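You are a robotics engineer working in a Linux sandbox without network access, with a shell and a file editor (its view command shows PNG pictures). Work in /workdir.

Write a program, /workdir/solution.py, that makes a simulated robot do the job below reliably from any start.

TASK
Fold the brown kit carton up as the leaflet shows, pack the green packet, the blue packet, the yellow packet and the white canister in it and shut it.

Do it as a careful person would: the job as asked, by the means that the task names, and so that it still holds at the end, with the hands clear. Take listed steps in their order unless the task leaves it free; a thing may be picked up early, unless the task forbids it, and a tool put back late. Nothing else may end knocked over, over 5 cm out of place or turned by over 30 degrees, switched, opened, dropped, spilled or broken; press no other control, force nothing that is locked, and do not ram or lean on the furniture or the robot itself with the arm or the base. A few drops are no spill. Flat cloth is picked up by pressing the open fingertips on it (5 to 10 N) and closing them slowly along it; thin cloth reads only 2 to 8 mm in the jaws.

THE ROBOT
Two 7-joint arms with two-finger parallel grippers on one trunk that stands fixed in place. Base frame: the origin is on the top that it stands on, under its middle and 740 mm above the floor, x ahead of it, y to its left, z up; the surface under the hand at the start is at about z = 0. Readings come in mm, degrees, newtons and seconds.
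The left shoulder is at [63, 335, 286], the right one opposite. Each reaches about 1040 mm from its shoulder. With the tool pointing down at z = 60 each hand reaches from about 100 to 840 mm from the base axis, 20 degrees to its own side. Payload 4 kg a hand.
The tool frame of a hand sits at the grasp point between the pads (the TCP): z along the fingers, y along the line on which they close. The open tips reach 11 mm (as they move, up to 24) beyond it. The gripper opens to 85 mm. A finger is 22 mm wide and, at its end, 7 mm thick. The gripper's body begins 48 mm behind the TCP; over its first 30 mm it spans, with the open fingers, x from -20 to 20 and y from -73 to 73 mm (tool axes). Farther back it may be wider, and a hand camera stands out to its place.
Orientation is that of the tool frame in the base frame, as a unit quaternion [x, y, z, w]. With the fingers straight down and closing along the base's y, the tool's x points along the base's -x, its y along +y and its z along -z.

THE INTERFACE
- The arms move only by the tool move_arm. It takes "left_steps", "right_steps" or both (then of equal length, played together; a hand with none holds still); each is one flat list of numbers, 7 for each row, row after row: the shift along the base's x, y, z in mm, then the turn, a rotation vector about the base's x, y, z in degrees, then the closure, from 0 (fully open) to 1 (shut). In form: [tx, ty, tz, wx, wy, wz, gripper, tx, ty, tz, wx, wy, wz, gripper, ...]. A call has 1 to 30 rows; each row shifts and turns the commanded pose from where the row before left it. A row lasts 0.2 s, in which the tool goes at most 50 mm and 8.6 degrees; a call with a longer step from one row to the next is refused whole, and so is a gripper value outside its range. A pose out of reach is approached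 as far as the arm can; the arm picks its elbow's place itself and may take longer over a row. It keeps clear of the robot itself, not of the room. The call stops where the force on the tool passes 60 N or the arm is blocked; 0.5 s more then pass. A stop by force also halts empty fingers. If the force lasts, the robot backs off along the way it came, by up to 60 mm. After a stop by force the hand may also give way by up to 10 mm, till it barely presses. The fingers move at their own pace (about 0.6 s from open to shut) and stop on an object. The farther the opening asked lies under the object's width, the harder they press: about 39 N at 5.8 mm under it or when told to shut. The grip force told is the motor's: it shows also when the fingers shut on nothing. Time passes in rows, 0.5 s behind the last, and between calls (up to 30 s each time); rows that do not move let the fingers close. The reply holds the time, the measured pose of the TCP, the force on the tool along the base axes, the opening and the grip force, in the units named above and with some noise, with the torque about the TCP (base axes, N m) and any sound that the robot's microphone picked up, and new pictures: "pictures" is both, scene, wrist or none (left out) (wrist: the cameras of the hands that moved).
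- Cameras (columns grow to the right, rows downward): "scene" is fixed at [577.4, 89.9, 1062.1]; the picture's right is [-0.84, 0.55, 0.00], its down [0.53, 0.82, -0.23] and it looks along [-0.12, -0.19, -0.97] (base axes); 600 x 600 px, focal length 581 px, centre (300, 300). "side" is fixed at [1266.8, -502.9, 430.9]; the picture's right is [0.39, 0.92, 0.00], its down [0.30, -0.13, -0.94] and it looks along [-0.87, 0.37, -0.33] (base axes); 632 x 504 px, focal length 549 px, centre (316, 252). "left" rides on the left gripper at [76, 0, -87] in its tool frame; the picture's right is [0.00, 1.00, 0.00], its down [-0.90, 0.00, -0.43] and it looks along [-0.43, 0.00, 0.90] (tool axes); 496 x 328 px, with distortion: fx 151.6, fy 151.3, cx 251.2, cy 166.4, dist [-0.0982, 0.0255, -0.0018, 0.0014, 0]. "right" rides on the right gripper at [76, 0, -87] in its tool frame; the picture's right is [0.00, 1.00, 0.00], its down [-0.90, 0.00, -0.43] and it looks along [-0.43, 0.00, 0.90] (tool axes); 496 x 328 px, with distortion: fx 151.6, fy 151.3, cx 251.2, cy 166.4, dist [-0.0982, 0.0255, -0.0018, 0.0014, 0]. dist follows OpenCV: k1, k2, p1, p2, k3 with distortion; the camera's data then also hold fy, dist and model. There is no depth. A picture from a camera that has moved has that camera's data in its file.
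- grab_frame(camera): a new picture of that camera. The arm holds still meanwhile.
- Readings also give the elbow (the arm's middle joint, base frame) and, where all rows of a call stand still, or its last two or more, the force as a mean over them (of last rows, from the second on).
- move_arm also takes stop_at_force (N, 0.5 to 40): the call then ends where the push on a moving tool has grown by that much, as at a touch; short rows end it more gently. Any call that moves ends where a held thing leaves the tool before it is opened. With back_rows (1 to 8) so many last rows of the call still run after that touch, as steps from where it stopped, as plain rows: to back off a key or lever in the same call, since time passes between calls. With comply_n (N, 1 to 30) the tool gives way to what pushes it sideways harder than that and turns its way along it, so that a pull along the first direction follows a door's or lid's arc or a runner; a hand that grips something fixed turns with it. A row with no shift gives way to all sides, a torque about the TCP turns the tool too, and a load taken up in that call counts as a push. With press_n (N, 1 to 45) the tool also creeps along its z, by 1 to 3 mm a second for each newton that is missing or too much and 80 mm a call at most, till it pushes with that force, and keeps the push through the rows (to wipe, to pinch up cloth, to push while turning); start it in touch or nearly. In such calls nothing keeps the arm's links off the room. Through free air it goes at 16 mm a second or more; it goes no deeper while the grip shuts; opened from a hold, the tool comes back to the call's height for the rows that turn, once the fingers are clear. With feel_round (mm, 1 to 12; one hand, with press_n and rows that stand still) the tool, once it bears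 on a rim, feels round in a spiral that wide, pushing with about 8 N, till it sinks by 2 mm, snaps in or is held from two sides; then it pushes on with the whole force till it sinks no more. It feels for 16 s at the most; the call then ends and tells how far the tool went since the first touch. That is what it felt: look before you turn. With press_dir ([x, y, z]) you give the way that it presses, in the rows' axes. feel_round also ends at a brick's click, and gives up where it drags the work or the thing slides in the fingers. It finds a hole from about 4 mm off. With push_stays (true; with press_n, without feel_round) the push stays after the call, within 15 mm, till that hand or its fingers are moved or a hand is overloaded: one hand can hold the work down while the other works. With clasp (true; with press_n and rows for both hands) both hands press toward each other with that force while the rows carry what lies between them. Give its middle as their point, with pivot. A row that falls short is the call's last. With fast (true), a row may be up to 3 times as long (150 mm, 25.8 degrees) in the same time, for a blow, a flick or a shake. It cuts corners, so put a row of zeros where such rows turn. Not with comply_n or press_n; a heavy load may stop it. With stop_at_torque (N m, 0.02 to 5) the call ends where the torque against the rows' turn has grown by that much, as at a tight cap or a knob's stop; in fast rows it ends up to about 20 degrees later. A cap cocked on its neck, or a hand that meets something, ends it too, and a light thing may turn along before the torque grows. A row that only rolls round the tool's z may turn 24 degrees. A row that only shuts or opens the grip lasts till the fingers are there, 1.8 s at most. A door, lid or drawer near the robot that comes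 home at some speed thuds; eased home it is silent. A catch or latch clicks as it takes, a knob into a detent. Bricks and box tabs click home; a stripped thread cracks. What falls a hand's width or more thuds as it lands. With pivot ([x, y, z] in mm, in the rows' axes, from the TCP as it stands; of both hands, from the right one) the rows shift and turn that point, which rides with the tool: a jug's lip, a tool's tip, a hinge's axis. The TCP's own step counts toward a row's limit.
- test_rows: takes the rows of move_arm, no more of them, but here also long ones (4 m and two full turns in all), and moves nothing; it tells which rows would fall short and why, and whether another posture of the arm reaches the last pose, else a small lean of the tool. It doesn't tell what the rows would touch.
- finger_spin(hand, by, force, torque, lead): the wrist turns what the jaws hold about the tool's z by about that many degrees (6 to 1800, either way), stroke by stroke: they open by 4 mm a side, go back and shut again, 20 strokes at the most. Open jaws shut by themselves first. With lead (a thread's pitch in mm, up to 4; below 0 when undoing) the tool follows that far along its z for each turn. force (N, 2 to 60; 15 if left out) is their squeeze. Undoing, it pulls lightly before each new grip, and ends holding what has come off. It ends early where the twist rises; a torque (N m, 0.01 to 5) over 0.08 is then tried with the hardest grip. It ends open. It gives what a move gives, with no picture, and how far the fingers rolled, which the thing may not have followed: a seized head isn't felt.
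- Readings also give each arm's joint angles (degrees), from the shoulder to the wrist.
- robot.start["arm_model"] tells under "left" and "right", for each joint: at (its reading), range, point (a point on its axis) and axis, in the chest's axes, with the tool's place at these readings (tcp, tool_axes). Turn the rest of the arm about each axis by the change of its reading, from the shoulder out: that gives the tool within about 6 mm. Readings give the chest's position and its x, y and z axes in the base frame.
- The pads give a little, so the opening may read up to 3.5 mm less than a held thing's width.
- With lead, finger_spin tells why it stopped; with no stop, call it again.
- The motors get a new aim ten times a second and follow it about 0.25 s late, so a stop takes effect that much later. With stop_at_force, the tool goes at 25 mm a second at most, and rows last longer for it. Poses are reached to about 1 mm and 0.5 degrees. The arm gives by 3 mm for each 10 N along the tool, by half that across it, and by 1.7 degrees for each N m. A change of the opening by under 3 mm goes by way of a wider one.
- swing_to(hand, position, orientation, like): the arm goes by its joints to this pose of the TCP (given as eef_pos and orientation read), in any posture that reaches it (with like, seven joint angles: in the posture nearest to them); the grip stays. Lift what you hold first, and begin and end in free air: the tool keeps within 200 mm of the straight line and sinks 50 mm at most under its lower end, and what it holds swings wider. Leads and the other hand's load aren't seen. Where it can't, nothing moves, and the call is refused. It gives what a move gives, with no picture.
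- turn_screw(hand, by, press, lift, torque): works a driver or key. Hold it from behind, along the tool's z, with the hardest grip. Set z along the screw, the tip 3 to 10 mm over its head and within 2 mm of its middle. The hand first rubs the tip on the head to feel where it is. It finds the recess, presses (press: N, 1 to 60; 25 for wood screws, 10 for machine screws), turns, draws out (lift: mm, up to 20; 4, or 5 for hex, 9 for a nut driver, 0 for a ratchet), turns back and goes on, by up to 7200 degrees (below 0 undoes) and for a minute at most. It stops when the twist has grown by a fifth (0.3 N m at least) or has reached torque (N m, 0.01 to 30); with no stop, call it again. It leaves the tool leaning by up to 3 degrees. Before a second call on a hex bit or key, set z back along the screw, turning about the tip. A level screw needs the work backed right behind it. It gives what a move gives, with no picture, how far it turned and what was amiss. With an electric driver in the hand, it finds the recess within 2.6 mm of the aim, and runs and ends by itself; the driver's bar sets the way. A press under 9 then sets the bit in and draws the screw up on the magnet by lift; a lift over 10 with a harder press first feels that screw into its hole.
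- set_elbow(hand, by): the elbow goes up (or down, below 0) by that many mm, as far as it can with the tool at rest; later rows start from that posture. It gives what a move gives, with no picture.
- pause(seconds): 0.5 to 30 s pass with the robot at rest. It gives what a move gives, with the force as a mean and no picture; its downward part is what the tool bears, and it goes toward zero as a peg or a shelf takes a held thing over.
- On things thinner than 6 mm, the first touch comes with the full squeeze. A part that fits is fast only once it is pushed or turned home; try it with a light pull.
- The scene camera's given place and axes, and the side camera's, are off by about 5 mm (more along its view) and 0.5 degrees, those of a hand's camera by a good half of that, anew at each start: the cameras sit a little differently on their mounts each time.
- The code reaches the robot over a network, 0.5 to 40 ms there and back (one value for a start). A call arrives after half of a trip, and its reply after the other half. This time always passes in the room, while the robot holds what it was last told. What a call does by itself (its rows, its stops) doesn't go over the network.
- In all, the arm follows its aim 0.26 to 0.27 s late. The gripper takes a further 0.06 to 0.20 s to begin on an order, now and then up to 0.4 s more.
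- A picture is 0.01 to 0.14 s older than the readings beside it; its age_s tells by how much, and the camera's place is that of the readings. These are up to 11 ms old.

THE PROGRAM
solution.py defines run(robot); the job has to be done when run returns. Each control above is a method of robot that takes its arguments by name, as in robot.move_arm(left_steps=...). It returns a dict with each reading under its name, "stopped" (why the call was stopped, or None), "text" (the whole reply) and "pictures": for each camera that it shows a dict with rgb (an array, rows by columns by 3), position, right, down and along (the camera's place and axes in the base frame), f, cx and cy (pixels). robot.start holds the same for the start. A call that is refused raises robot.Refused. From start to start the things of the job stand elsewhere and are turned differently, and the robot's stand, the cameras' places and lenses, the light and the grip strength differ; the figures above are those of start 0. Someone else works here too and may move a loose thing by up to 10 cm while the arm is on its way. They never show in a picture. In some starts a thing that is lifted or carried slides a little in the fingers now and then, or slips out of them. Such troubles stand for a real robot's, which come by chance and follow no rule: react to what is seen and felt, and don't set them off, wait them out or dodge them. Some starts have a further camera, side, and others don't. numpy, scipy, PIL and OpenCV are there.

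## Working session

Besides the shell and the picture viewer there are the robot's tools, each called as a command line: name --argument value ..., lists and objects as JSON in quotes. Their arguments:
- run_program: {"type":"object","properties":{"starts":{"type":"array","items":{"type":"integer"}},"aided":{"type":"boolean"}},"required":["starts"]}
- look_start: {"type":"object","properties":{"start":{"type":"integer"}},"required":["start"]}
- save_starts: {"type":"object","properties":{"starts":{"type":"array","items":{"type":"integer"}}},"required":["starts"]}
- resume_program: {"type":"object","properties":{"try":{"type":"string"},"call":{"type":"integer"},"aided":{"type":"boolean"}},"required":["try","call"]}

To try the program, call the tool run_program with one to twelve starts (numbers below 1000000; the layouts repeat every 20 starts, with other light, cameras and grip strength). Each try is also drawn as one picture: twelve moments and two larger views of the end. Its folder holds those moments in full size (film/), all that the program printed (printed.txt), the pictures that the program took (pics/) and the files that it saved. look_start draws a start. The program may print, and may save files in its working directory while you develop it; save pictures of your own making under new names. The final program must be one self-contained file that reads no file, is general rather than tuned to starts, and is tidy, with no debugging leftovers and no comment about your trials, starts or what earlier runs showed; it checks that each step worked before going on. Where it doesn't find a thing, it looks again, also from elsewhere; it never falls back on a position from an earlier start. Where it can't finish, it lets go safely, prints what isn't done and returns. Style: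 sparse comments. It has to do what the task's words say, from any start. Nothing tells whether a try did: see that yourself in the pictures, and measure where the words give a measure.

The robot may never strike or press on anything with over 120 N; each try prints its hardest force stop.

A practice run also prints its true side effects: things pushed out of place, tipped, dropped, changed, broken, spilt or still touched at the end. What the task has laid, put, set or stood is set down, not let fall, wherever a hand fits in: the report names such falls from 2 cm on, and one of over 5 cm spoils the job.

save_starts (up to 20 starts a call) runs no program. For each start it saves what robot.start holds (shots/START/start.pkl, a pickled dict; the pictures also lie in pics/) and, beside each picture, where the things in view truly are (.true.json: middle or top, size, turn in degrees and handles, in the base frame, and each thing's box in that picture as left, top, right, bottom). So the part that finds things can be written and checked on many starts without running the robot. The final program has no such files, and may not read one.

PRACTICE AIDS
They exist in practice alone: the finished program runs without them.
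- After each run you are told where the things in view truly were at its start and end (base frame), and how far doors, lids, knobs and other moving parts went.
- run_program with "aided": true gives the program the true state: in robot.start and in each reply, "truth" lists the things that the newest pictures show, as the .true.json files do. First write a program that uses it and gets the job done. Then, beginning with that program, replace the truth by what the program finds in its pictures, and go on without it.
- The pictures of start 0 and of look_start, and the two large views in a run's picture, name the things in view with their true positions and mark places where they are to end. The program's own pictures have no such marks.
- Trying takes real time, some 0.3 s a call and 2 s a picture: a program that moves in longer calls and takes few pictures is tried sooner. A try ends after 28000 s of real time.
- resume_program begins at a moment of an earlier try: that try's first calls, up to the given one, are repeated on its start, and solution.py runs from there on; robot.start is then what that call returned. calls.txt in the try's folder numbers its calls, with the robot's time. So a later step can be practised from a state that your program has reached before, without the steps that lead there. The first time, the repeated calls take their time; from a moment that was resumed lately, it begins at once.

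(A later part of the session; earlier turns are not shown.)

```bash
cd /workdir; cat src/p1_geo.py src/p5_move.py
```

```text
"""Fold the kit carton up, pack the three packets and the canister in it and shut it.

Lengths are in mm and angles in degrees. The carton's frame lies in the middle of its base,
with x toward the front wall and z up.
"""
import itertools
import re
from collections import namedtuple

import cv2
import numpy as np
from scipy.optimize import least_squares
from scipy.spatial.transform import Rotation

X, Y, Z = np.eye(3)
HANDS = ("left", "right")
SIGNS = (1, -1)


class Setback(Exception):
    """A step did not work, and may be tried again."""


class GiveUp(Exception):
    """The job cannot be finished."""


# ---------------------------------------------------------------- geometry

def vec(*values):
    return np.array(values, float)


def sin(deg):
    return np.sin(np.radians(deg))


def cos(deg):
    return np.cos(np.radians(deg))


def atan(y, x):
    return np.degrees(np.arctan2(y, x))


def wrap(deg):
    return (deg + 180) % 360 - 180


def norm(v):
    return np.linalg.norm(v, axis=-1)


def turn(axis, deg):
    """Rotation about a unit axis; deg may be an array."""
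    k = np.cross(np.eye(3), axis)
    deg = np.asarray(deg, float)[..., None, None]
    return np.eye(3) + sin(deg) * k + (1 - cos(deg)) * (k @ k)


def pose(rotation, point):
    T = np.eye(4)
    T[:3, :3], T[:3, 3] = rotation, point
    return T


def shift(offset):
    return pose(np.eye(3), offset)


def about(point, axis, deg):
    rotation = turn(axis, deg)
    return pose(rotation, point - rotation @ point)


def on_table(x, y, yaw):
    return pose(turn(Z, yaw), (x, y, 0))


def apply(T, points):
    return np.asarray(points, float) @ T[:3, :3].T + T[:3, 3]


def at_height(points, z):
    return np.column_stack([np.asarray(points, float)[:, :2], np.full(len(points), z)])


def rectangle(x0, x1, y0, y1):
    return vec((x0, y0), (x1, y0), (x1, y1), (x0, y1))


def hull(points):
    return cv2.convexHull(np.asarray(points, np.float32)[:, :2].copy())[:, 0].astype(float)


def outside(polygon, points):
    """Distance of points from a convex, anticlockwise polygon; negative inside."""
    along = np.roll(polygon, -1, 0) - polygon
    d = np.asarray(points, float)[..., None, :2] - polygon
    t = np.clip((d * along).sum(-1) / (along * along).sum(-1), 0, 1)
    within = (along[:, 0] * d[..., 1] - along[:, 1] * d[..., 0] >= 0).all(-1)
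    return np.where(within, -1, 1) * norm(d - t[..., None] * along).min(-1)


# ---------------------------------------------------------------- the carton and the things

CARD, CREASE_Z, WALL = 3.1, 1.6, 49.2
Panel = namedtuple("Panel", "parent crease out outline")


def cut_blank():
    def across(*half):
        return list(half) + [(x, -y) for x, y in half[::-1]]

    panels = {
        "base": (None, (0, 0), X, across((71.5, 91.5), (-71.5, 91.5))),
        "front": ("base", (71.5, 0), X, across((120.7, 93), (71.5, 93))),
        "top": ("front", (120.7, 0), X, across((127.5, 90), (120.7, 90))),
        "inner": ("top", (127.5, 0), X, across((175, 38), (178, 39), (178, 67), (175, 68), (175, 87), (127.5, 90))),
        "back": ("base", (-71.5, 0), -X, across((-71.5, 93), (-120.6, 93))),
        "lid": ("back", (-120.6, 0), -X, across((-120.6, 87), (-254, 87))),
        "flap": ("lid", (-254, 0), -X, across((-254, 82), (-294.5, 70))),
    }
    wing = (-126.5, 87), (-130, 97), (-138, 106), (-150, 115.5), (-171.5, 127), (-231, 127.5), (-245.5, 87)
    for s in SIGNS:
        panels["side", s] = ("base", (0, s * 91.5), s * Y, rectangle(-68.3, 68.3, s * 91.5, s * 140.7))
        panels["wing", s] = ("lid", (-203, s * 87), s * Y, [(x, s * y) for x, y in wing])
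        for end, tip in ((1, 126), (-1, 123.7)):
            ear = (68.3, 95.5), (tip, 95.5), (tip, 128.5), (tip - 18, 138), (68.3, 138)
            panels["ear", end, s] = (("side", s), (end * 68.3, s * 117), end * X, [(end * x, s * y) for x, y in ear])
    return {name: Panel(parent, vec(*crease, CREASE_Z), out, vec(*outline))
            for name, (parent, crease, out, outline) in panels.items()}


PANELS = cut_blank()


class Carton:
    """Where the carton lies and how far each crease is bent."""

    def __init__(self, place, bends=()):
        self.place = vec(*place)
        self.bends = {**dict.fromkeys(PANELS, 0.0), **dict(bends)}
        self.frame = on_table(*place)

    def moved(self, place):
        return Carton(place, self.bends)

    def bent(self, bends):
        return Carton(self.place, {**self.bends, **bends})

    def panel_frames(self):
        frames = {None: self.frame}
        for name, p in PANELS.items():
            frames[name] = frames[p.parent] @ about(p.crease, (p.out[1], -p.out[0], 0), self.bends[name])
        return frames

    def slabs(self):
        """For each panel, the corners of its lower and its upper face."""
        frames = self.panel_frames()
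        return {name: np.stack([apply(frames[name], at_height(p.outline, z)) for z in (0.1, CARD)])
                for name, p in PANELS.items()}

    def corners(self):
        return np.vstack([slab[1] for slab in self.slabs().values()])


THING_HEIGHT = 18
Thing = namedtuple("Thing", "length width slot")
THINGS = {
    "green packet": Thing(54, 38, (-30, 29)),
    "blue packet": Thing(54, 38, (-30, -29)),
    "yellow packet": Thing(45, 30, (27, 29)),
    "white canister": Thing(30, 30, (27, -29)),
}

# The leaflet is a slanted board on a stand; it faces its frame's -y.
BOARD = vec((-210, -96, 0), (210, -96, 0), (210, 45, 265), (-210, 45, 265))
STAND = rectangle(-210, 210, -96, 96)


def leaflet_distance(leaflet, points):
    x, y, z = np.moveaxis(apply(np.linalg.inv(leaflet), points), -1, 0)
    faces = np.stack([np.abs(x) - 210, -0.883 * (y + 96) + 0.470 * z, y - 96, z - 265], -1)
    return np.where(faces.max(-1) > 0, norm(np.maximum(faces, 0)), faces.max(-1))


# ---------------------------------------------------------------- moving

def other(hand):
    return HANDS[hand == "left"]


def raised(target, by):
    return Aim(shift(by * Z) @ target.T, target.gap)


def between(a, b, share):
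    spin = Rotation.from_matrix(b[:3, :3] @ a[:3, :3].T).as_rotvec()
    return pose(Rotation.from_rotvec(share * spin).as_matrix() @ a[:3, :3], a[:3, 3] + share * (b[:3, 3] - a[:3, 3]))


def difference(a, b):
    """Shift and rotation vector from pose a to pose b."""
    return b[:3, 3] - a[:3, 3], np.degrees(Rotation.from_matrix(b[:3, :3] @ a[:3, :3].T).as_rotvec())


class Hands:
    """Drives both arms and keeps the latest readings."""

    def __init__(self, robot, planner):
        self.robot, self.planner = robot, planner
        self.reading = robot.start
        self.aims = {hand: Aim(self.pose(hand), min(85, self.width(hand))) for hand in HANDS}
        self.heard = ""

    def pose(self, hand):
        return pose(Rotation.from_quat(self.reading[hand + "_orientation"]).as_matrix(), self.reading[hand + "_eef_pos"])

    def lag(self, hand):
        return self.pose(hand)[:3, 3] - self.aims[hand].T[:3, 3]

    def force(self, hand):
        return vec(*self.reading[hand + "_force"])

    def width(self, hand):
        return self.reading[hand + "_grip_width"]

    def angles(self, hand):
        return self.planner.arms[hand].signs * self.reading[hand + "_joint angles"]

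    def balls(self, hand):
        T = self.pose(hand)
        links = vec(*self.reading[hand + "_elbow"]), T[:3, 3] - HAND * T[:3, 2], T[:3, 3], T[:3, :3]
        return np.column_stack([self.planner.arms[hand].balls_on(*links), RADII])

    def call(self, control, **arguments):
        try:
            self.reading = {**self.reading, "stopped": None, **getattr(self.robot, control)(**arguments)}
        except self.robot.Refused as refusal:
            raise Setback(f"{control} was refused: {refusal}") from refusal
        if self.reading["stopped"]:
            self.aims = {hand: Aim(self.pose(hand), self.aims[hand].gap) for hand in HANDS}
        self.heard += self.reading["text"]
        return self.reading["stopped"]

    def pause(self, seconds):
        self.call("pause", seconds=seconds)

    def move(self, paths, step=45, settle=2, touch=None):
        """Lead each hand through its aims, in step with the other. With touch (N), tell if it met something."""
        rows = {hand: [self.aims[hand]] for hand in paths}
        for i in range(max(map(len, paths.values()))):
            legs = {hand: (rows[hand][-1].T, path[min(i, len(path) - 1)]) for hand, path in paths.items()}
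            sizes = [norm(vec(*difference(T, goal.T))) / (step, 8) for T, goal in legs.values()]
            count = max(1, int(np.ceil(np.max(sizes))))
            for hand, (T, goal) in legs.items():
                rows[hand] += [Aim(between(T, goal.T, (k + 1) / count), goal.gap) for k in range(count)]
        rows = {hand: row[1:] + row[-1:] * settle for hand, row in rows.items()}
        for first in range(0, max(map(len, rows.values())), 30):
            before, arguments = dict(self.aims), {"stop_at_force": touch} if touch else {}
            for hand, row in rows.items():
                arguments[hand + "_steps"] = steps = []
                for target in row[first:first + 30]:
                    steps += np.r_[np.concatenate(difference(self.aims[hand].T, target.T)), 1 - target.gap / 85].tolist()
                    self.aims[hand] = target
            stopped = self.call("move_arm", **arguments)
            if stopped and "held thing" in stopped:
                row_number = re.search(r"row (\d+)", stopped)
                first += max(0, int(row_number.group(1)) - 3) if row_number else 0
                return self.move({h: rows[h][first:] if h in rows else [before[h]] for h in HANDS}, step, 0, touch)
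            if stopped and touch:
                return True
            if stopped:
                raise Setback(f"the arm was stopped: {stopped}")
            for hand in rows:
                if f"{hand} hand out of reach" in self.reading["text"]:
                    missed = norm(self.lag(hand))
                    self.aims[hand] = Aim(self.pose(hand), self.aims[hand].gap)
                    if missed > 12:
                        raise Setback("the arm fell short")
        return False

    def set_gap(self, hand, gap):
        self.move({hand: [Aim(self.aims[hand].T, gap)]}, settle=3)

    def swing(self, hand, T, q):
        like, orientation = self.planner.arms[hand].signs * q, Rotation.from_matrix(T[:3, :3]).as_quat()
        for _ in range(3):
            stopped = self.call("swing_to", hand=hand, position=T[:3, 3].tolist(), orientation=orientation.tolist(),
                                like=like.tolist())
            if not stopped:
                self.aims[hand] = Aim(T, self.aims[hand].gap)
                return
            if "held thing" not in stopped:
                break
        raise Setback(f"the arm was stopped: {stopped}")

    def travel(self, hand, q, obstacles, target=None):
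        """Swing to a posture through free air, in hops short enough to keep the tool on the planned way."""
        arm = self.planner.arms[hand]

        def hops(a, b):
            points = arm.links(np.linspace(a, b, 9))[2]
            bulge = norm(points - np.linspace(points[0], points[-1], 9)).max()
            sag = min(points[0, 2], points[-1, 2]) - points[:, 2].min()
            return [b] if bulge < 110 and sag < 25 else hops(a, (a + b) / 2) + hops((a + b) / 2, b)

        route = self.planner.route(hand, self.angles(hand), q, np.vstack([obstacles, self.balls(other(hand))]))
        postures = [p for a, b in zip(route, route[1:]) for p in hops(a, b)]
        for p in postures[:-1]:
            self.swing(hand, arm.tool_pose(p), p)
        self.swing(hand, target.T if target else arm.tool_pose(q), q)
        if target and abs(target.gap - self.aims[hand].gap) > 1:
            self.set_gap(hand, target.gap)


class Eyes:
    def __init__(self, hands):
        self.hands = hands
        self.cameras = {name: Camera(name, picture) for name, picture in hands.robot.start["pictures"].items()
                        if name in CAMERA_DOUBT}

    def look(self, names=None):
        views = []
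        for name in names or self.cameras:
            if name in self.cameras:
                self.hands.call("grab_frame", camera=name)
                body = [self.hands.balls(hand)[len(HAND_BALLS) * (hand == name):] for hand in HANDS]
                body = np.vstack(body + [arm.column for arm in self.hands.planner.arms.values()]) + (0, 0, 0, 7)
                body[:, 3] = np.minimum(body[:, 3], 62)
                views.append(View(self.cameras[name], self.hands.reading["pictures"][name], body))
                views[-1].sort_out(self.hands.planner.leaflet)
        return views


class Table:
    """What is known of the table's top: it is convex, and things stand on it."""

    def __init__(self, points):
        self.known = hull(points)
        self.brinks = []

    def doubt(self, points):
        """How far each point lies beyond the known part; infinite past a spot where the table was missed."""
        doubt = np.maximum(0, outside(self.known, points))
        for spot, out in self.brinks:
            doubt[(doubt > 0) & ((points[:, :2] - spot) @ out > -25)] = np.inf
        return doubt

    def learn(self, spot, there):
        if there:
            self.known = hull(np.vstack([self.known, spot + rectangle(-3, 3, -3, 3)]))
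        else:
            slope = outside(self.known, spot + np.eye(2)) - outside(self.known, spot)
            self.brinks.append((spot, slope / norm(slope)))
```

```bash
cd /workdir; cat dev/dbg.py; for s in 110 102; do echo == $s; awk '/STEP 11/,0' runs/053_start$s/log.txt | cut -c1-200 | head -75; done
```

```text
import pickle, base64, traceback, time
np.set_printoptions(precision=1, suppress=True, linewidth=200)
TRUE = {"base": "", "front": "front wall", "top": "wall top", "inner": "inner wall", "back": "back wall", "lid": "lid", "flap": "flap"}
for _s, _n in ((1, "right"), (-1, "left")):
    TRUE.update({("side", _s): _n + " side", ("wing", _s): _n + " lid wing", ("ear", 1, _s): _n + " front ear", ("ear", -1, _s): _n + " back ear"})
def ab(n): return n[:2] if isinstance(n, str) else n[0][0] + "".join("+-"[k < 0] for k in n[1:])
TR = {}; LOG = []; SHOWN = {}
def log(*a):
    LOG.append(" ".join(map(str, a))); open("log.txt", "a").write(LOG[-1] + "\n")
def tbend(n):
    t = TR.get(TRUE[n]) or next((v for k, v in TR.items() if n == "flap" and "flap" in k), None)
    return t and t.get("now")
_call = Hands.call
def call(self, control, **k):
    self.n = getattr(self, "n", 0) + 1
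    if self.n > 1150: raise RuntimeError("too many calls")
    try: r = _call(self, control, **k)
    except Setback as e: log("  REFUSED", e); raise
    TR.update({t["name"].replace("brown kit carton", "").strip(): t for t in self.reading.get("truth", [])})
    extra = [l for l in self.reading["text"].split("\n") if l and control != "grab_frame" and not l.startswith(("time_s", "left_", "right_", "chest", "left joints", "right joints", "truth", "stops so"))]
    if extra: log("  !", self.n, control, str(extra)[:170])
    return r
Hands.call = call
_fit = fit_carton
def fit_carton(*a, **k):
    r = _fit(*a, **k); SHOWN["agree"] = r[1]; return r
def report(job, tag):
    c = job.carton; t = TR.get(""); out = [f"  {job.hands.n} {job.hands.reading['time_s']:.0f}s {tag} a{SHOWN.get('agree', 0):.2f}", c.place.round()]
    if t: out.append("err %s" % np.r_[(c.place[:2] - t["centre"][:2]) @ c.frame[:2, :2], wrap(c.place[2] - t["yaw"] + 90)])
    for n in list(PANELS)[1:]:
        tb = tbend(n); v = (c.bends[n], -999 if tb is None else tb)
        if np.abs(vec(*v) - SHOWN.get(n, (0, -999 if tb is None else 0))).max() > 2.5: SHOWN[n] = v; out.append(f"{ab(n)}={v[0]:.0f}" + ("" if tb is None else f"/{tb:.0f}"))
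    log(*out)
def wrapm(name, before=None, after=None):
    f = getattr(Job, name)
    def g(self, *a, **k):
        if before: before(self, *a, **k)
        r = f(self, *a, **k)
        if after: after(self, r, *a, **k)
        return r
    setattr(Job, name, g)
wrapm("look", after=lambda j, r, *a, **k: report(j, "look"))
wrapm("survey", after=lambda j, r: (report(j, "survey"), log("  cams", *[f"{n}{c.error}" for n, c in j.eyes.cameras.items()], "leaflet", None if j.planner.leaflet is None else (j.planner.leaflet[:2, 3], TR.get("carton leaflet", {}).get("centre")))))
_swing = Hands.swing
def swing(self, hand, T, q):
    before = self.angles(hand); _swing(self, hand, T, q)
    if np.abs(self.angles(hand) - q).max() > 20: log("  swing off", self.n, hand, q.round(), self.angles(hand).round())
    self.q = getattr(self, "q", {}); self.q[hand] = self.angles(hand)
Hands.swing = swing
_route = Planner.route
def route(self, hand, start, goal, obstacles):
    try: return _route(self, hand, start, goal, obstacles)
    except Setback: log("  noroute", hand, start.round(), goal.round()); pickle.dump((hand, start, goal, obstacles), open("noroute.pkl", "wb")); raise
Planner.route = route
def things(j, r, *a, **k):
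    bad = [f"{n[0]}:{norm(p[:2] - TR[n]['centre'][:2]):.0f}/{wrap(2 * (p[2] - TR[n]['yaw'])) / 2 * (n[0] != 'w'):.0f}" for n, p in r.items() if n in TR]
    if bad or not TR: log("    things", *bad, *([f"{n[0]}{p.round()}" for n, p in r.items()] if not TR else []))
wrapm("note_things", after=things)
wrapm("best_station", after=lambda j, r, st, steps, R: log("  station", r[0], {ab(k[0]): round(v) for k, v in R.items() if k[1:] == tuple(r[0])}))
wrapm("carry", before=lambda j, n, t, *a: log("  carry", n, j.things[n][1], vec(*t[0])))
wrapm("engage", after=lambda j, r, n: log("  engage", r[0], r[2], type(r[1]).__name__, "F", j.hands.force(r[0]).round()))
def did(j, r, hand, path, **k):
    C = j.carton.frame; T = np.linalg.inv(C) @ j.hands.pose(hand)
    log("      do", j.hands.n, hand[0], (T[:3, 3] + finger_reach(max(0, j.hands.width(hand))) * T[:3, 2]).round(1), "F", (j.hands.force(hand) @ C[:3, :3]).round(), "w%.1f" % j.hands.width(hand), "q3 %.0f>%.0f q6 %.0f" % (getattr(j.hands, "q", {}).get(hand, [0] * 7)[2], *j.hands.angles(hand)[[2, 5]]), *(["oF", (j.hands.force(other(hand)) @ C[:3, :3]).round()] if other(hand) not in j.parked else []), *peek(j))
PEEK = []
def peek(j):
    if not PEEK: return []
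    for c in PEEK[0].split():
        if c in j.eyes.cameras: j.hands.call("grab_frame", camera=c)
    t = TR.get("")
    return [f"{ab(n)}={tbend(n)}" for n in PEEK[1:]] + ([((vec(*t["centre"]) - j.carton.frame[:3, 3]) @ j.carton.frame[:3, :3]).round()] if t else [])
wrapm("do", after=did)
wrapm("raise_back", before=lambda j: PEEK.__setitem__(slice(None), ["scene side", "back", "lid", "flap"] if TR else []), after=lambda j, r: PEEK.clear())
wrapm("fold", before=lambda j, n, *a: PEEK.__setitem__(slice(None), ["scene side", "back", "lid", "flap"] if TR and n == "flap" else []), after=lambda j, r, *a: PEEK.clear())
wrapm("shut", before=lambda j: PEEK.__setitem__(slice(None), ["scene side", "back", "lid", "flap", ("wing", 1), ("wing", -1)] if TR else []))
wrapm("lock_front", before=lambda j: PEEK.__setitem__(slice(None), ["scene", "front", "top", "inner"] if TR else []), after=lambda j, r: PEEK.clear())
_learn = Table.learn
def learn(self, spot, there): log("  probe", spot, there); _learn(self, spot, there)
Table.learn = learn
_print = print
def print(*a): log("PRINT", *a); _print(*a)

def snapshot(job, i):
    j = job
    return dict(i=i, t=j.hands.reading["time_s"], n=getattr(j.hands, "n", 0), aims={h: tuple(a) for h, a in j.hands.aims.items()}, carton=j.carton and (j.carton.place, j.carton.bends),
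                table=j.table and (j.table.known, j.table.brinks), stage=j.stage and j.stage is TRAY_STAGE, things=dict(j.things), packed=list(j.packed), set=j.set, parked=set(j.parked),
                leaflet=j.planner.leaflet, cams={n: (c.error, c.cast) for n, c in j.eyes.cameras.items()})
def run(robot):
    hist, first = [], 0
    if RESUME:
        now = dict(robot.start); start = dict(RESUME["start"], **{k: v for k, v in now.items() if k != "pictures"})
        for p in start["pictures"].values(): p["rgb"] = np.full(p.pop("shape"), 120, np.uint8)
        class R:
            def __getattr__(s, k): return start if k == "start" else getattr(robot, k)
        job = j = Job(R()); k = min(RESUME["hist"], key=lambda k: abs(k["t"] - now["time_s"])); first = k["i"]; hist = RESUME["hist"][:first]
        log("resumed", k["t"], now["time_s"]); j.hands.n = k["n"]
        j.hands.aims = {h: Aim(*a) for h, a in k["aims"].items()}; j.carton = Carton(*k["carton"]); j.table = Table(k["table"][0]); j.table.brinks = k["table"][1]
        j.stage = {None: None, True: TRAY_STAGE, False: LID_STAGE}[k["stage"]]; j.things, j.packed, j.parked = k["things"], k["packed"], k["parked"]
        j.planner.leaflet, j.planner.floor, j.set = k["leaflet"], 55, k.get("set", {})
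        for n, (e, c) in k["cams"].items(): j.eyes.cameras[n].error, j.eyes.cameras[n].cast = e, c
        keep = RESUME_START
    else:
        job = Job(robot)
        keep = {k: robot.start[k] for k in ("arm_model", "chest position")}
        keep["pictures"] = {n: dict({k: v for k, v in p.items() if k != "rgb"}, shape=p["rgb"].shape) for n, p in robot.start["pictures"].items()}
    t0 = time.time()
    for i, (title, action, *args) in list(enumerate(job.steps()))[first:LAST]:
        hist.append(snapshot(job, i)); pickle.dump(dict(start=keep, hist=hist), open("state.pkl", "wb"))
        log(f"STEP {i} call {hist[-1]['n']} t={hist[-1]['t']:.0f} real={time.time() - t0:.0f}", title, *args)
        try:
            job.attempt(action, *args) if RETRY else action(*args)
        except (GiveUp, Setback) as e:
            print("FAILED", i, title, args, repr(e)); return
        except Exception:
            print("CRASH", i, title, traceback.format_exc()[-900:]); return
    hist.append(snapshot(job, i + 1)); pickle.dump(dict(start=keep, hist=hist), open("state.pkl", "wb"))
    print("END call", job.hands.n, "real %.0f" % (time.time() - t0), *[f"{ab(n)}={tbend(n):.0f}" for n in list(PANELS)[1:] if tbend(n) is not None])
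== 110
STEP 11 call 427 t=857 real=1094 creasing the flap flap 0 30
  431 869s look a0.94 [518. -22.  75.] err [ 0.2 -1.1  0. ]
      do 432 l [-195.6   -2.1    6.3] F [ 5.  7. 21.] w0.3 q3 -0>-2 q6 44 ba=-0.1 li=0.1 fl=0.2 [-2. -0.  2.]
  439 879s look a0.95 [519. -23.  75.] err [ 1.  -0.7  0. ]
  engage left right Press F [-4.  7. 21.]
      do 440 r [-315.9    0.    39.8] F [-0. -0.  0.] w0.2 q3 -2>-2 q6 30 oF [ 5.  6. 22.] ba=-0.1 li=0.1 fl=0.2 [-1.  1.  2.]
      do 443 r [-306.    -0.3   -0.2] F [-15.  -1.   5.] w0.2 q3 -2>-4 q6 24 oF [ 6.  5. 22.] ba=-0.1 li=0.1 fl=0.1 [-1. -0.  2.]
      do 446 r [-301.3   -0.2   17.4] F [-13.  -2.   2.] w0.2 q3 -2>-2 q6 27 oF [ 7.  6. 22.] ba=-0.1 li=0.1 fl=25.6 [ 0. -1.  2.]
      do 449 r [-314.4    0.5   17.8] F [-0. -0.  0.] w0.2 q3 -2>-1 q6 26 oF [ 7.  5. 22.] ba=-0.1 li=0.1 fl=7.0 [ 0. -1.  2.]
  454 887s look a0.96 [521. -24.  75.] err [-0.1 -1.6 -0.3] fl=7/7
      do 455 r [-264.5    0.2   27.8] F [-4.  1.  0.] w0.2 q3 -2>24 q6 22 oF [ 7.  5. 21.] ba=-0.1 li=0.1 fl=91.3 [0. 2. 2.]
      do 458 r [-278.3    0.4  107.9] F [-1.  0.  0.] w0.2 q3 -2>21 q6 37 oF [ 6.  4. 21.] ba=-0.1 li=0.1 fl=47.7 [0. 2. 2.]
  468 910s look a0.98 [520. -21.  75.] err [ 1.7  0.5 -0.1] fl=45/48 e-+=76/88
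    things g:0/0 b:0/0 y:1/-0 w:1/0
STEP 12 call 468 t=910 real=1185 loosening the back wall
  473 921s look a0.98 [520. -22.  75.] err [ 1.4  0.7 -0. ] e-+=87/88
      do 474 l [68.8  0.7 27.5] F [-1.  1.  0.] w40.1 q3 -1>-1 q6 50
  481 932s look a0.97 [520. -20.  75.] err [ 1.7 -0.  -0.2]
  engage left right WallJaws F [ 0. -1. -0.]
      do 482 r [-198.8  -93.8   10.6] F [-0.  0.  0.] w24.4 q3 -1>4 q6 34 oF [ 0. -0.  0.]
      do 483 r [-197.6  -88.2   11. ] F [ 1. -0.  0.] w2.7 q3 -1>5 q6 34 oF [1. 0. 0.]
      do 484 r [-156.4  -89.    98. ] F [-3.  0. -1.] w3.0 q3 -1>-30 q6 74 oF [ 2. -1.  1.]
      do 485 r [-154.6 -100.1   99.2] F [ 1. -1.  1.] w55.6 q3 -1>-30 q6 74 oF [ 0. -0.  0.]
      do 486 r [-115.7 -100.5  136.2] F [1. 0. 0.] w55.6 q3 -1>-30 q6 83 oF [ 0.  0. -1.]
  495 958s look a0.99 [521. -20.  75.] err [ 1.4 -0.2 -0.2] ba=7/9 e-+=81/88
    things g:1/-0 b:1/0 y:1/-0 w:1/0
STEP 13 call 495 t=958 real=1240 raising the back wall
  501 970s look a0.99 [519. -20.  75.] err [ 0.7  0.8 -0. ] e-+=88/88
      do 502 l [68.5  0.5 28.6] F [ 1. -1.  0.] w40.5 q3 -2>-1 q6 50 ba=8.7 li=-2.3 fl=47.1 [-1. -1.  2.]
  511 981s look a0.98 [521. -20.  75.] err [ 0.7  0.5 -0.1] ba=10/11
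  engage left right WallJaws F [-1.  1.  3.]
      do 512 r [-83.4   0.8 165.3] F [-0.  1.  1.] w0.0 q3 -0>2 q6 42 oF [1. 0. 1.] ba=10.6 li=66.7 fl=56.0 [-1. -1.  2.]
      do 516 r [-280.7    0.5  194.9] F [-1. -1.  0.] w0.0 q3 -0>-5 q6 57 oF [ 0. -0.  2.] ba=11.6 li=32.0 fl=47.9 [-2. -1.  2.]
  527 1009s look a0.95 [521. -20.  75.] err [1.1 0.7 0. ] ba=13/12 li=31/32 fl=49/48
    things g:1/-0 b:1/-0 y:1/-0 w:1/0
  541 1036s look a0.97 [520. -20.  75.] err [0.7 1.2 0.1] e--=84/88
PRINT Setback: the crease keeps only 13 degrees
  547 1058s look a0.97 [521. -21.  75.] err [ 0.4  0.1 -0.1] e--=88/88
      do 548 l [69.   0.6 27.4] F [-1.  0. -0.] w40.2 q3 -49>-45 q6 60 ba=12.1 li=31.8 fl=47.9 [-0. -0.  2.]
  556 1066s look a0.95 [521. -19.  75.] err [ 1.1  0.3 -0.3]
  engage left right WallJaws F [ 1. -0.  1.]
      do 557 r [-108.3   -0.3  158.2] F [-1.  1.  1.] w0.0 q3 -1>2 q6 42 oF [ 1. -0.  0.] ba=12.1 li=70.2 fl=52.9 [-1. -0.  2.]
      do 561 r [-281.8    0.2  196.3] F [-0.  0. -0.] w0.0 q3 -1>-5 q6 57 oF [-0. -0.  1.] ba=11.8 li=34.4 fl=48.0 [-1.  1.  2.]
  573 1098s look a0.95 [521. -18.  75.] err [ 1.4  0.9 -0.4] w-=87/85 e--=82/87
    things g:1/-0 b:1/-0 y:1/-0 w:1/0
  587 1125s look a0.97 [520. -19.  75.] err [ 1.   1.2 -0.3]
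PRINT Setback: the crease keeps only 13 degrees
  593 1142s look a0.97 [520. -18.  75.] err [ 1.2  1.5 -0.2]
      do 594 l [68.1  0.8 27.4] F [-0.  1.  0.] w40.4 q3 -0>-0 q6 50 ba=11.8 li=34.3 fl=48.0 [-1. -1.  2.]
  602 1150s look a0.94 [521. -18.  75.] err [ 0.6  0.1 -0.5] to=90/84 li=33/34 w+=89/87 e--=86/87
  engage left right WallJaws F [ 2. -1.  0.]
      do 603 r [-110.7   -1.5  158. ] F [-1. -1.  1.] w0.0 q3 -0>2 q6 42 oF [ 0.  0. -0.] ba=11.8 li=69.6 fl=49.4 [-1. -0.  2.]
      do 607 r [-281.2   -1.4  194.2] F [-0. -0.  0.] w0.0 q3 -0>-5 q6 57 oF [1. 1. 0.] ba=11.6 li=34.3 fl=47.9 [-1. -0.  2.]
  619 1181s look a0.96 [521. -18.  75.] err [ 1.3  0.6 -0.4]
    things g:1/-0 b:1/-0 y:1/-0 w:1/0
  633 1210s look a0.97 [520. -18.  75.] err [ 1.1  1.  -0.3]
PRINT Setback: the crease keeps only 13 degrees
  639 1228s look a0.95 [521. -18.  75.] err [ 0.9 -0.2 -0.4]
      do 640 l [67.5  0.1 32.5] F [-0. -0.  0.] w40.3 q3 -0>-0 q6 86 ba=11.7 li=34.3 fl=47.9 [-1.  0.  2.]
  648 1239s look a0.96 [521. -18.  74.] err [ 1.3 -0.5 -0.6] w-=84/85
  engage left right WallJaws F [ 2. -0.  2.]
      do 649 r [-111.3    0.6  156.4] F [ 0. -0.  0.] w0.0 q3 3>5 q6 41 oF [1. 0. 0.] ba=11.8 li=70.1 fl=47.9 [-1.  1.  2.]
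      do 653 r [-281.     0.2  195.8] F [-0. -0.  0.] w0.0 q3 3>-3 q6 56 oF [0. 0. 1.] ba=11.6 li=69.9 fl=47.8 [-1.  1.  2.]
  664 1269s look a0.95 [521. -18.  74.] err [ 1.6 -0.1  0.3] li=32/70 w-=87/85
    things g:1/-0 b:0/-0 y:1/-0 w:1/0
  678 1296s look a0.98 [520. -17.  74.] err [1.6 0.4 0.4] li=33/34
PRINT Setback: the crease keeps only 13 degrees
PRINT FAILED 13 raising the back wall [] GiveUp('the crease keeps only 13 degrees')
== 102
STEP 11 call 419 t=773 real=1068 creasing the flap flap 0 30
  422 781s look a0.98 [ 347. -224. -104.] err [0.2 1.6 0.6]
      do 423 r [-193.9   -5.6    6.3] F [ 5. -5. 32.] w0.0 q3 1>7 q6 28 ba=-0.1 li=0.1 fl=0.5 [-0. -2.  2.]
  430 791s look a0.98 [ 347. -224. -104.] err [0.7 2.3 0.6]
  engage right left Press F [-5. -4. 36.]
      do 431 l [-318.1    0.2   40.4] F [ 0. -1.  1.] w0.1 q3 2>2 q6 38 oF [ 5. -5. 36.] ba=-0.1 li=0.1 fl=0.5 [-1. -2.  2.]
      do 434 l [-306.2    0.5   -0. ] F [-12.   2.   3.] w0.1 q3 2>2 q6 33 oF [ 6. -4. 36.] ba=-0.1 li=0.1 fl=0.4 [-1. -2.  2.]
      do 437 l [-306.3    0.5   -0.1] F [-15.   0.   5.] w0.1 q3 2>2 q6 32 oF [ 6. -4. 35.] ba=-0.1 li=0.1 fl=0.4 [-1. -2.  2.]
      do 440 l [-301.7    0.4   18.3] F [-14.   1.   3.] w0.1 q3 2>2 q6 36 oF [ 5. -5. 37.] ba=-0.1 li=0.1 fl=27.5 [-1. -2.  2.]
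      do 443 l [-312.8    0.3   19.2] F [-0.  0.  0.] w0.1 q3 2>1 q6 34 oF [ 4. -4. 36.] ba=-0.1 li=0.1 fl=8.0 [-1. -2.  2.]
  448 800s look a0.94 [ 346. -224. -105.] err [0.7 1.7 0.5] fl=9/8
      do 449 l [-266.2    0.2   27.4] F [-4. -0. -1.] w0.1 q3 2>-20 q6 27 oF [ 6. -5. 35.] ba=-0.1 li=0.1 fl=89.7 [-1. -2.  2.]
      do 452 l [-278.9    0.5  106.5] F [0. 0. 0.] w0.1 q3 2>-18 q6 40 oF [ 5. -4. 36.] ba=-0.1 li=0.1 fl=47.0 [-1. -2.  2.]
  462 822s look a0.99 [ 345. -225. -104.] err [1.5 0.4 0.5] fl=46/47 e-+=96/87
    things g:2/1 b:1/1 y:2/-1 w:1/0
STEP 12 call 462 t=822 real=1162 loosening the back wall
  466 829s look a0.96 [ 345. -225. -105.] err [1.8 0.1 0.4] e--=87/88
      do 467 r [67.8 -1.3 33.2] F [-0. -0.  0.] w39.8 q3 1>2 q6 45
  475 841s look a0.99 [ 347. -225. -105.] err [0.9 1.8 0.2]
  engage right left WallJaws F [ 1.  0. -0.]
      do 476 l [-198.4  -95.6   11.8] F [ 0. -1.  1.] w24.8 q3 -1>-16 q6 15 oF [-1.  0. -1.]
      do 477 l [-198.   -89.1   11.8] F [ 0.  0. -0.] w2.7 q3 -1>-15 q6 16 oF [ 0. -1.  3.]
      do 478 l [-156.   -88.8   99.4] F [-3. -1. -0.] w2.7 q3 -1>42 q6 71 oF [4. 0. 1.]
      do 479 l [-153.6  -99.8   99.7] F [-0. -1.  1.] w55.6 q3 -1>42 q6 70 oF [ 0. -1.  1.]
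      do 480 l [-114.9  -99.6  137.1] F [ 1. -1.  0.] w55.6 q3 -1>42 q6 79 oF [ 0. -1. -0.]
  489 864s look a0.99 [ 345. -225. -105.] err [ 1.  -0.3  0.3] ba=7/9
    things g:1/1 b:1/3 y:2/-1 w:1/0
STEP 13 call 489 t=864 real=1231 raising the back wall
  493 871s look a0.97 [ 345. -225. -105.] err [ 1.2 -0.8  0.3]
      do 494 r [69.3  0.2 30.2] F [ 1. -0. -0.] w40.5 q3 0>1 q6 45 ba=8.6 li=-2.2 fl=46.8 [-1.  1.  2.]
  503 882s look a1.00 [ 346. -228. -105.] err [1.6 1.4 0.2]
  engage right left WallJaws F [0. 1. 0.]
      do 504 l [-82.7  -0.5 164.7] F [-1. -1.  2.] w0.2 q3 -1>0 q6 47 oF [-0.  1.  0.] ba=9.1 li=66.6 fl=55.2 [-2. -1.  2.]
      do 508 l [-284.     0.5  195.1] F [ 0.  1. -0.] w0.2 q3 -1>3 q6 58 oF [-0. -1.  0.] ba=11.2 li=68.2 fl=47.2 [-2. -1.  2.]
  518 907s look a0.97 [ 345. -227. -105.] err [0.9 0.7 0.3] ba=12/11 li=31/32 fl=48/47
    things g:2/1 b:1/1 y:2/-1 w:1/0
  swing off 524 right [ 22.  -1.   0. 117.   0.  64.  22.] [ -5.  -0.  26. 116.  -0.  64.  22.]
  530 930s look a0.98 [ 345. -227. -105.] err [1.  0.2 0.2]
PRINT Setback: the crease keeps only 12 degrees
  534 948s look a0.98 [ 346. -227. -105.] err [0.2 1.4 0.2] ba=9/11 li=34/32 fl=42/47 e-+=93/87 e--=90/87
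      do 535 r [66.6 -0.2 32.4] F [-0.  0. -0.] w40.7 q3 50>43 q6 49 ba=11.2 li=31.8 fl=47.2 [-0. -1.  2.]
  543 956s look a0.94 [ 346. -226. -105.] err [0.6 1.1 0.1] ba=14/11 li=29/32 fl=50/47 e-+=84/87
  engage right left WallJaws F [0. 1. 1.]
      do 544 l [-106.1    0.5  159.5] F [-0.  1.  1.] w0.2 q3 -1>0 q6 46 oF [-0. -0.  0.] ba=11.1 li=69.6 fl=51.1 [-1. -1.  2.]
      do 548 l [-282.8    0.3  195.3] F [-0. -0. -0.] w0.2 q3 -1>3 q6 58 oF [-0.  0. -0.] ba=11.7 li=34.2 fl=47.2 [-1. -1.  2.]
  558 987s look a0.97 [ 345. -226. -105.] err [0.7 0.6 0.3] ba=11/12 li=36/34 fl=47/47
    things g:2/1 b:1/3 y:2/-1 w:1/0
  swing off 564 right [ 22.  -1.   0. 117.   0.  64.  22.] [ -8.  -0.  30. 116.  -0.  64.  22.]
  570 1013s look a0.97 [ 345. -226. -105.] err [0.8 0.4 0.2] e-+=87/87
PRINT Setback: the crease keeps only 11 degrees
  574 1026s look a0.98 [ 345. -226. -105.] err [1.5 0.  0.2] fl=38/47 e--=84/87
      do 575 r [68.1  1.3 31.8] F [-1. -0.  0.] w40.5 q3 -0>0 q6 45 ba=11.7 li=34.1 fl=47.2 [-1. -0.  2.]
  583 1036s look a0.98 [ 346. -227. -105.] err [0.9 1.5 0.3] fl=46/47 e--=88/87
  engage right left WallJaws F [ 0. -0.  0.]
      do 584 l [-113.1    1.6  157. ] F [-1.  0.  3.] w0.2 q3 -4>-2 q6 46 oF [0. 0. 0.] ba=11.7 li=69.0 fl=47.2 [-1. -1.  2.]
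      do 588 l [-282.9   -0.   194.4] F [ 0.  0. -0.] w0.2 q3 -4>1 q6 57 oF [ 1. -0.  2.] ba=11.7 li=68.8 fl=47.1 [-1. -1.  2.]
  598 1063s look a0.97 [ 345. -227. -105.] err [1.1 0.3 0.3] li=35/69 e-+=91/87
    things g:1/1 b:1/1 y:2/-1 w:1/0
  swing off 604 right [ 22.  -1.   0. 117.   0.  64.  22.] [ -3.  -0.  24. 116.  -0.  64.  22.]
  610 1086s look a0.97 [ 345. -227. -105.] err [1.1 0.1 0.3] li=34/34
PRINT Setback: the crease keeps only 11 degrees
  614 1106s look a0.96 [ 346. -227. -105.] err [0.9 1.  0.3] li=37/34
      do 615 r [67.3 -0.6 31.8] F [-1. -0.  0.] w40.6 q3 51>42 q6 49 ba=11.5 li=33.8 fl=47.1 [-1. -1.  2.]
  623 1115s look a0.94 [ 345. -228. -105.] err [1.5 0.8 0.3] li=32/34 e-+=83/87
  engage right left WallJaws F [-0.  0.  1.]
      do 624 l [-109.7   -0.   158.2] F [-0. -1.  0.] w0.2 q3 -1>0 q6 47 oF [ 0.  1. -1.] ba=11.4 li=69.9 fl=48.4 [-1. -1.  2.]
      do 628 l [-280.3    0.1  195.5] F [-0. -0. -1.] w0.2 q3 -1>3 q6 58 oF [ 0.  0. -0.] ba=11.6 li=34.3 fl=47.2 [-1. -1.  2.]
  638 1146s look a0.97 [ 345. -227. -104.] err [1.  0.1 0.5] li=36/34
    things g:2/-0 b:1/2 y:2/-1 w:1/0
  swing off 644 right [ 22.  -1.   0. 117.   0.  64.  22.] [-10.  -1.  31. 116.   0.  64.  21.]
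  650 1170s look a0.98 [ 345. -227. -105.] err [0.8 0.2 0.3] e-+=87/87
PRINT Setback: the crease keeps only 12 degrees
PRINT FAILED 13 raising the back wall [] GiveUp('the crease keeps only 12 degrees')
```

```bash
cd /workdir; for s in 051_start0 051_start1 051_start10 051_start17 051_start18 051_start3 053_start106; do echo == $s; awk '/STEP 12/,/STEP 14/' runs/$s/log.txt | grep -v things | cut -c1-170 | head -22; done
```

```text
== 051_start0
STEP 12 call 427 t=756 real=843 loosening the back wall
  431 762s look a0.97 [ 418. -144.  -90.] err [0.8 1.  0.4]
      do 432 r [68.3 -0.  28.1] F [-0. -0. -0.] w40.0 q3 -0>-0 q6 28
  439 773s look a0.98 [ 418. -144.  -90.] err [0.8 1.  0.4]
  engage right left WallJaws F [1. 1. 0.]
      do 440 l [-197.5   94.    12.1] F [ 0.  0. -0.] w24.9 q3 -0>-6 q6 32 oF [ 1. -0.  0.]
      do 441 l [-197.4   88.2   11.5] F [-0. -1. -0.] w2.7 q3 -0>-6 q6 31 oF [ 1.  1. -0.]
      do 442 l [-155.6   88.3   98.2] F [-3.  0. -1.] w3.5 q3 -0>29 q6 80 oF [3. 0. 2.]
      do 443 l [-154.3   99.7   98.5] F [-1. -0. -0.] w55.1 q3 -0>28 q6 80 oF [-1.  0. -0.]
      do 444 l [-114.    99.2  137.6] F [-0. -0.  0.] w55.1 q3 -0>28 q6 91 oF [-0. -0.  0.]
  453 796s look a0.97 [ 419. -145.  -90.] err [0.6 1.5 0.3] ba=8/9
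STEP 13 call 453 t=796 real=884 raising the back wall
  457 802s look a0.98 [ 418. -145.  -90.] err [0.6 1.4 0.2]
      do 458 r [67.8  0.2 28.5] F [-1. -0. -0.] w40.3 q3 1>0 q6 28
  465 812s look a0.98 [ 419. -145.  -90.] err [0.7 1.6 0.2] e-+=89/87
  engage right left WallJaws F [ 0. -0.  0.]
      do 466 l [-82.3  -0.9 164.7] F [-1.  0. -0.] w0.0 q3 0>2 q6 42 oF [2. 1. 1.]
      do 467 l [-281.5   -0.8  195.9] F [-0.  1.  0.] w0.0 q3 0>7 q6 54 oF [0. 0. 0.]
  475 832s look a0.97 [ 418. -145.  -90.] err [0.6 1.4 0.3] ba=29/29
STEP 14 call 475 t=832 real=923 packing the green packet green packet
== 051_start1
STEP 12 call 460 t=833 real=885 loosening the back wall
  464 842s look a0.96 [383.  62. 134.] err [-0.2 -0.2 -0.3]
      do 465 l [66.8  0.4 28.2] F [0. 0. 0.] w40.0 q3 -4>-2 q6 25
  472 851s look a0.97 [385.  60. 134.] err [-0.8 -0.1  0.5]
  engage left right WallJaws F [ 1. -0. -0.]
      do 473 r [-197.5   94.    11.8] F [-1. -0.  1.] w24.8 q3 0>1 q6 53 oF [-0. -1.  0.]
      do 474 r [-197.7   88.6   11.7] F [ 1. -2. -0.] w2.7 q3 0>1 q6 54 oF [1. 1. 0.]
      do 475 r [-155.    88.2   98.3] F [-2.  1. -0.] w2.7 q3 0>-30 q6 41 oF [ 3. -0.  1.]
      do 476 r [-153.5   99.9   98.3] F [-0. -0.  0.] w55.2 q3 0>-30 q6 39 oF [-1. -0. -0.]
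      do 477 r [-114.9   98.7  137.6] F [-1. -1.  0.] w55.2 q3 0>-31 q6 48 oF [0. 0. 0.]
  485 875s look a0.99 [385.  60. 134.] err [-1.5  0.4 -0.4] ba=8/9 fl=44/46
STEP 13 call 485 t=875 real=928 raising the back wall
  489 884s look a0.95 [385.  60. 134.] err [-1.3 -0.1 -0.4]
      do 490 l [67.8  0.4 27.9] F [0. 0. 0.] w40.6 q3 -4>-2 q6 26
  497 894s look a0.98 [385.  59. 133.] err [-0.8  0.6  0.4]
  engage left right WallJaws F [-1.  0. -0.]
      do 498 r [-82.3   0.5 165.9] F [-1.  0.  0.] w0.1 q3 26>30 q6 67 oF [ 1. -1.  0.]
      do 499 r [-283.7   -0.8  194.3] F [0. 0. 1.] w0.1 q3 26>27 q6 91 oF [-0.  0. -0.]
  507 915s look a0.93 [386.  59. 133.] err [-1.6  0.4  0.5] ba=29/22 li=0/10 fl=49/46
STEP 14 call 507 t=915 real=975 packing the green packet green packet
== 051_start10
STEP 12 call 454 t=828 real=929 loosening the back wall
  459 837s look a0.96 [527. -20.  74.] err [1.6 0.4 0.6] e-+=89/87
      do 460 l [67.8  0.5 27.6] F [-0. -0.  0.] w40.0 q3 -0>-0 q6 51
  467 848s look a0.95 [527. -20.  73.] err [ 1.  -0.2  0.5]
  engage left right WallJaws F [-0. -0. -0.]
      do 468 r [-197.7  -94.3   11.9] F [ 0. -0.  1.] w25.4 q3 -1>4 q6 34 oF [-0. -1.  1.]
      do 469 r [-197.8  -88.2   12.1] F [1. 1. 1.] w2.8 q3 -1>4 q6 33 oF [-1. -0. -0.]
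      do 470 r [-154.7  -88.6   98.4] F [-2. -0. -0.] w2.8 q3 -1>-31 q6 75 oF [3. 0. 2.]
      do 471 r [-153.8  -99.8   98.2] F [-0.  0. -1.] w55.8 q3 -1>-30 q6 75 oF [-0. -0.  1.]
      do 472 r [-114.9  -99.4  136.6] F [-0. -0. -0.] w55.8 q3 -1>-30 q6 84 oF [ 0. -0.  0.]
  481 872s look a0.96 [529. -20.  74.] err [ 1.5 -0.6 -0.4] ba=8/9 e--=90/86
STEP 13 call 481 t=872 real=980 raising the back wall
  487 882s look a0.96 [528. -19.  74.] err [ 1.6  0.7 -0.2]
      do 488 l [67.9  0.5 27.5] F [-0. -1. -0.] w40.3 q3 -1>-1 q6 51
  495 892s look a0.98 [529. -19.  74.] err [ 1.6 -0.1  0.3]
  engage left right WallJaws F [ 1. -1. -0.]
      do 496 r [-81.4  -0.6 165.1] F [-2. -0. -0.] w0.2 q3 -1>-1 q6 43 oF [1. 1. 0.]
      do 497 r [-281.4   -0.6  195.5] F [ 1. -0. -0.] w0.2 q3 -1>-5 q6 57 oF [-1. -1. -0.]
  506 913s look a0.88 [529. -18.  74.] err [ 2.1  0.6 -0.1] ba=26/13 li=0/19 fl=29/18 w+=91/87 w-=-272/86
STEP 14 call 506 t=913 real=1027 packing the green packet green packet
== 051_start17
STEP 12 call 450 t=792 real=851 loosening the back wall
  454 804s look a0.89 [ 309. -302. -105.] err [ 0.4  1.5 -0. ]
      do 455 r [67.2 -0.7 32.2] F [ 1. -0. -0.] w39.9 q3 49>41 q6 48
  463 816s look a0.98 [ 309. -301. -105.] err [ 0.8  0.8 -0.1] e-+=84/86
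  engage right left WallJaws F [-0. -0.  0.]
      do 464 l [-198.3  -93.9   11.1] F [-1. -0.  0.] w25.1 q3 26>15 q6 30 oF [ 0. -1.  1.]
      do 465 l [-198.5  -88.7   11.3] F [-1. -1.  0.] w2.9 q3 26>15 q6 30 oF [ 1. -2.  1.]
      do 466 l [-155.5  -88.6   97.9] F [-4. -1. -1.] w2.9 q3 26>53 q6 84 oF [ 3.  1. -0.]
      do 467 l [-153.6 -100.    97.8] F [0. 0. 0.] w55.1 q3 26>53 q6 82 oF [ 0.  0. -0.]
      do 468 l [-114.7  -99.3  135.3] F [ 1. -0.  0.] w55.1 q3 26>52 q6 92 oF [-0. -0. -0.]
  477 844s look a0.95 [ 308. -302. -105.] err [ 1.6  0.2 -0.2] ba=8/9
STEP 13 call 477 t=844 real=900 raising the back wall
  481 849s look a0.98 [ 308. -302. -105.] err [ 1.5  0.7 -0. ]
      do 482 r [68.2  0.2 31.5] F [ 0. -0.  1.] w40.4 q3 -0>-0 q6 42
  489 860s look a0.98 [ 308. -302. -105.] err [ 1.4 -0.  -0.2]
  engage right left WallJaws F [-0.  0.  1.]
      do 490 l [-82.2   0.1 164.3] F [-1. -0. -2.] w0.0 q3 -1>4 q6 48 oF [ 0.  0. -0.]
      do 491 l [-281.     1.   195.9] F [ 1. -0. -1.] w0.0 q3 -1>5 q6 54 oF [ 0. -1. -0.]
  500 879s look a0.97 [ 308. -303. -105.] err [ 0.9  0.  -0. ] ba=29/29
STEP 14 call 500 t=879 real=941 packing the green packet green packet
== 051_start18
STEP 12 call 441 t=786 real=866 loosening the back wall
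  445 792s look a0.96 [ 416. -185.  -90.] err [ 0.6 -0.5  0.2]
      do 446 r [66.9 -1.6 28. ] F [-0. -1. -1.] w39.8 q3 0>0 q6 26
  453 804s look a0.98 [ 415. -183.  -90.] err [-0.2 -0.7 -0. ]
  engage right left WallJaws F [-0.  1.  0.]
      do 454 l [-197.    93.5   10.8] F [ 0.  0. -0.] w24.8 q3 -1>-6 q6 30 oF [1. 0. 0.]
      do 455 l [-196.9   88.4   10.4] F [ 1. -0. -0.] w2.9 q3 -1>-6 q6 30 oF [0. 0. 0.]
      do 456 l [-154.8   90.6   97.1] F [-3. -0. -1.] w3.2 q3 -1>28 q6 86 oF [ 4. -1.  1.]
      do 457 l [-154.1  101.5   97.2] F [-0. -0.  1.] w55.4 q3 -1>27 q6 86 oF [-0. -1.  0.]
      do 458 l [-113.3   99.1  137.6] F [-0.  0.  1.] w55.4 q3 -1>27 q6 99 oF [-0.  1.  1.]
  467 827s look a0.98 [ 416. -184.  -90.] err [ 0.9 -1.1 -0.2] ba=8/9
STEP 13 call 467 t=827 real=912 raising the back wall
  471 833s look a0.97 [ 416. -184.  -90.] err [ 1.4 -1.1 -0.1]
      do 472 r [69.2 -0.3 27. ] F [-1.  1. -0.] w40.5 q3 1>1 q6 27
  479 844s look a0.99 [ 416. -185.  -90.] err [ 0.4 -1.1 -0.4]
  engage right left WallJaws F [ 0.  0. -0.]
      do 480 l [-82.5   0.1 164.5] F [-2. -0. -0.] w0.4 q3 -2>4 q6 42 oF [ 1. -0.  0.]
      do 481 l [-280.7   -0.6  193.2] F [-2.  0.  1.] w0.4 q3 -2>7 q6 51 oF [ 0. -1.  0.]
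  489 863s look a0.98 [ 416. -186.  -90.] err [ 0.6 -0.9 -0.4] ba=28/29
STEP 14 call 489 t=863 real=954 packing the green packet green packet
== 051_start3
== 053_start106
STEP 12 call 466 t=830 real=1178 loosening the back wall
  470 838s look a0.98 [ 415. -101.  -90.] err [0.2 0.1 0. ]
      do 471 r [68.1 -0.2 27.7] F [-0.  1.  0.] w40.0 q3 1>1 q6 30
  478 848s look a0.99 [ 415. -100.  -90.] err [-0.6 -0.4  0. ]
  engage right left WallJaws F [-1.  0.  0.]
      do 479 l [-197.9   93.4   12. ] F [-0.  0.  0.] w24.8 q3 0>-6 q6 32 oF [0. 0. 0.]
      do 480 l [-198.    88.9   11.5] F [ 1. -0.  0.] w2.8 q3 0>-6 q6 32 oF [-1.  2. -1.]
      do 481 l [-155.3   89.    99.2] F [-3.  1. -0.] w3.1 q3 0>30 q6 74 oF [ 3. -1.  2.]
      do 482 l [-154.    99.8   98.2] F [-1. -1. -0.] w55.5 q3 0>30 q6 75 oF [ 0. -0. -0.]
      do 483 l [-115.   100.7  138. ] F [-0.  1.  0.] w55.5 q3 0>30 q6 84 oF [-0. -0.  0.]
  492 872s look a0.99 [ 415. -100.  -90.] err [-0.6 -0.3  0. ] ba=7/8
STEP 13 call 492 t=872 real=1245 raising the back wall
  496 880s look a0.97 [ 415. -102.  -90.] err [ 0.5  0.1 -0. ] e--=86/87
      do 497 r [68.7 -0.7 28.2] F [-0. -1. -0.] w40.6 q3 -0>-0 q6 30 ba=8.4 li=-2.2 fl=47.2 [-1. -0.  2.]
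  506 891s look a1.00 [ 415. -102.  -90.] err [ 0.6 -0.1 -0.2] fl=44/47 w+=89/87
  engage right left WallJaws F [ 0. -0.  1.]
      do 507 l [-83.5   0.1 164.8] F [-0. -0.  1.] w0.3 q3 0>-2 q6 42 oF [ 1. -0. -0.] ba=8.5 li=67.4 fl=56.3 [-1.  0.  2.]
      do 511 l [-282.     0.2  195.3] F [ 0. -0. -1.] w0.3 q3 0>5 q6 56 oF [0. 0. 0.] ba=10.6 li=31.5 fl=47.5 [-1.  0.  2.]
  521 916s look a0.89 [ 414. -100.  -90.] err [-0.7 -0.7 -0.1] ba=22/11 li=15/32 fl=61/48 e-+=99/88 w-=89/86
STEP 14 call 521 t=916 real=1304 packing the green packet green packet
```

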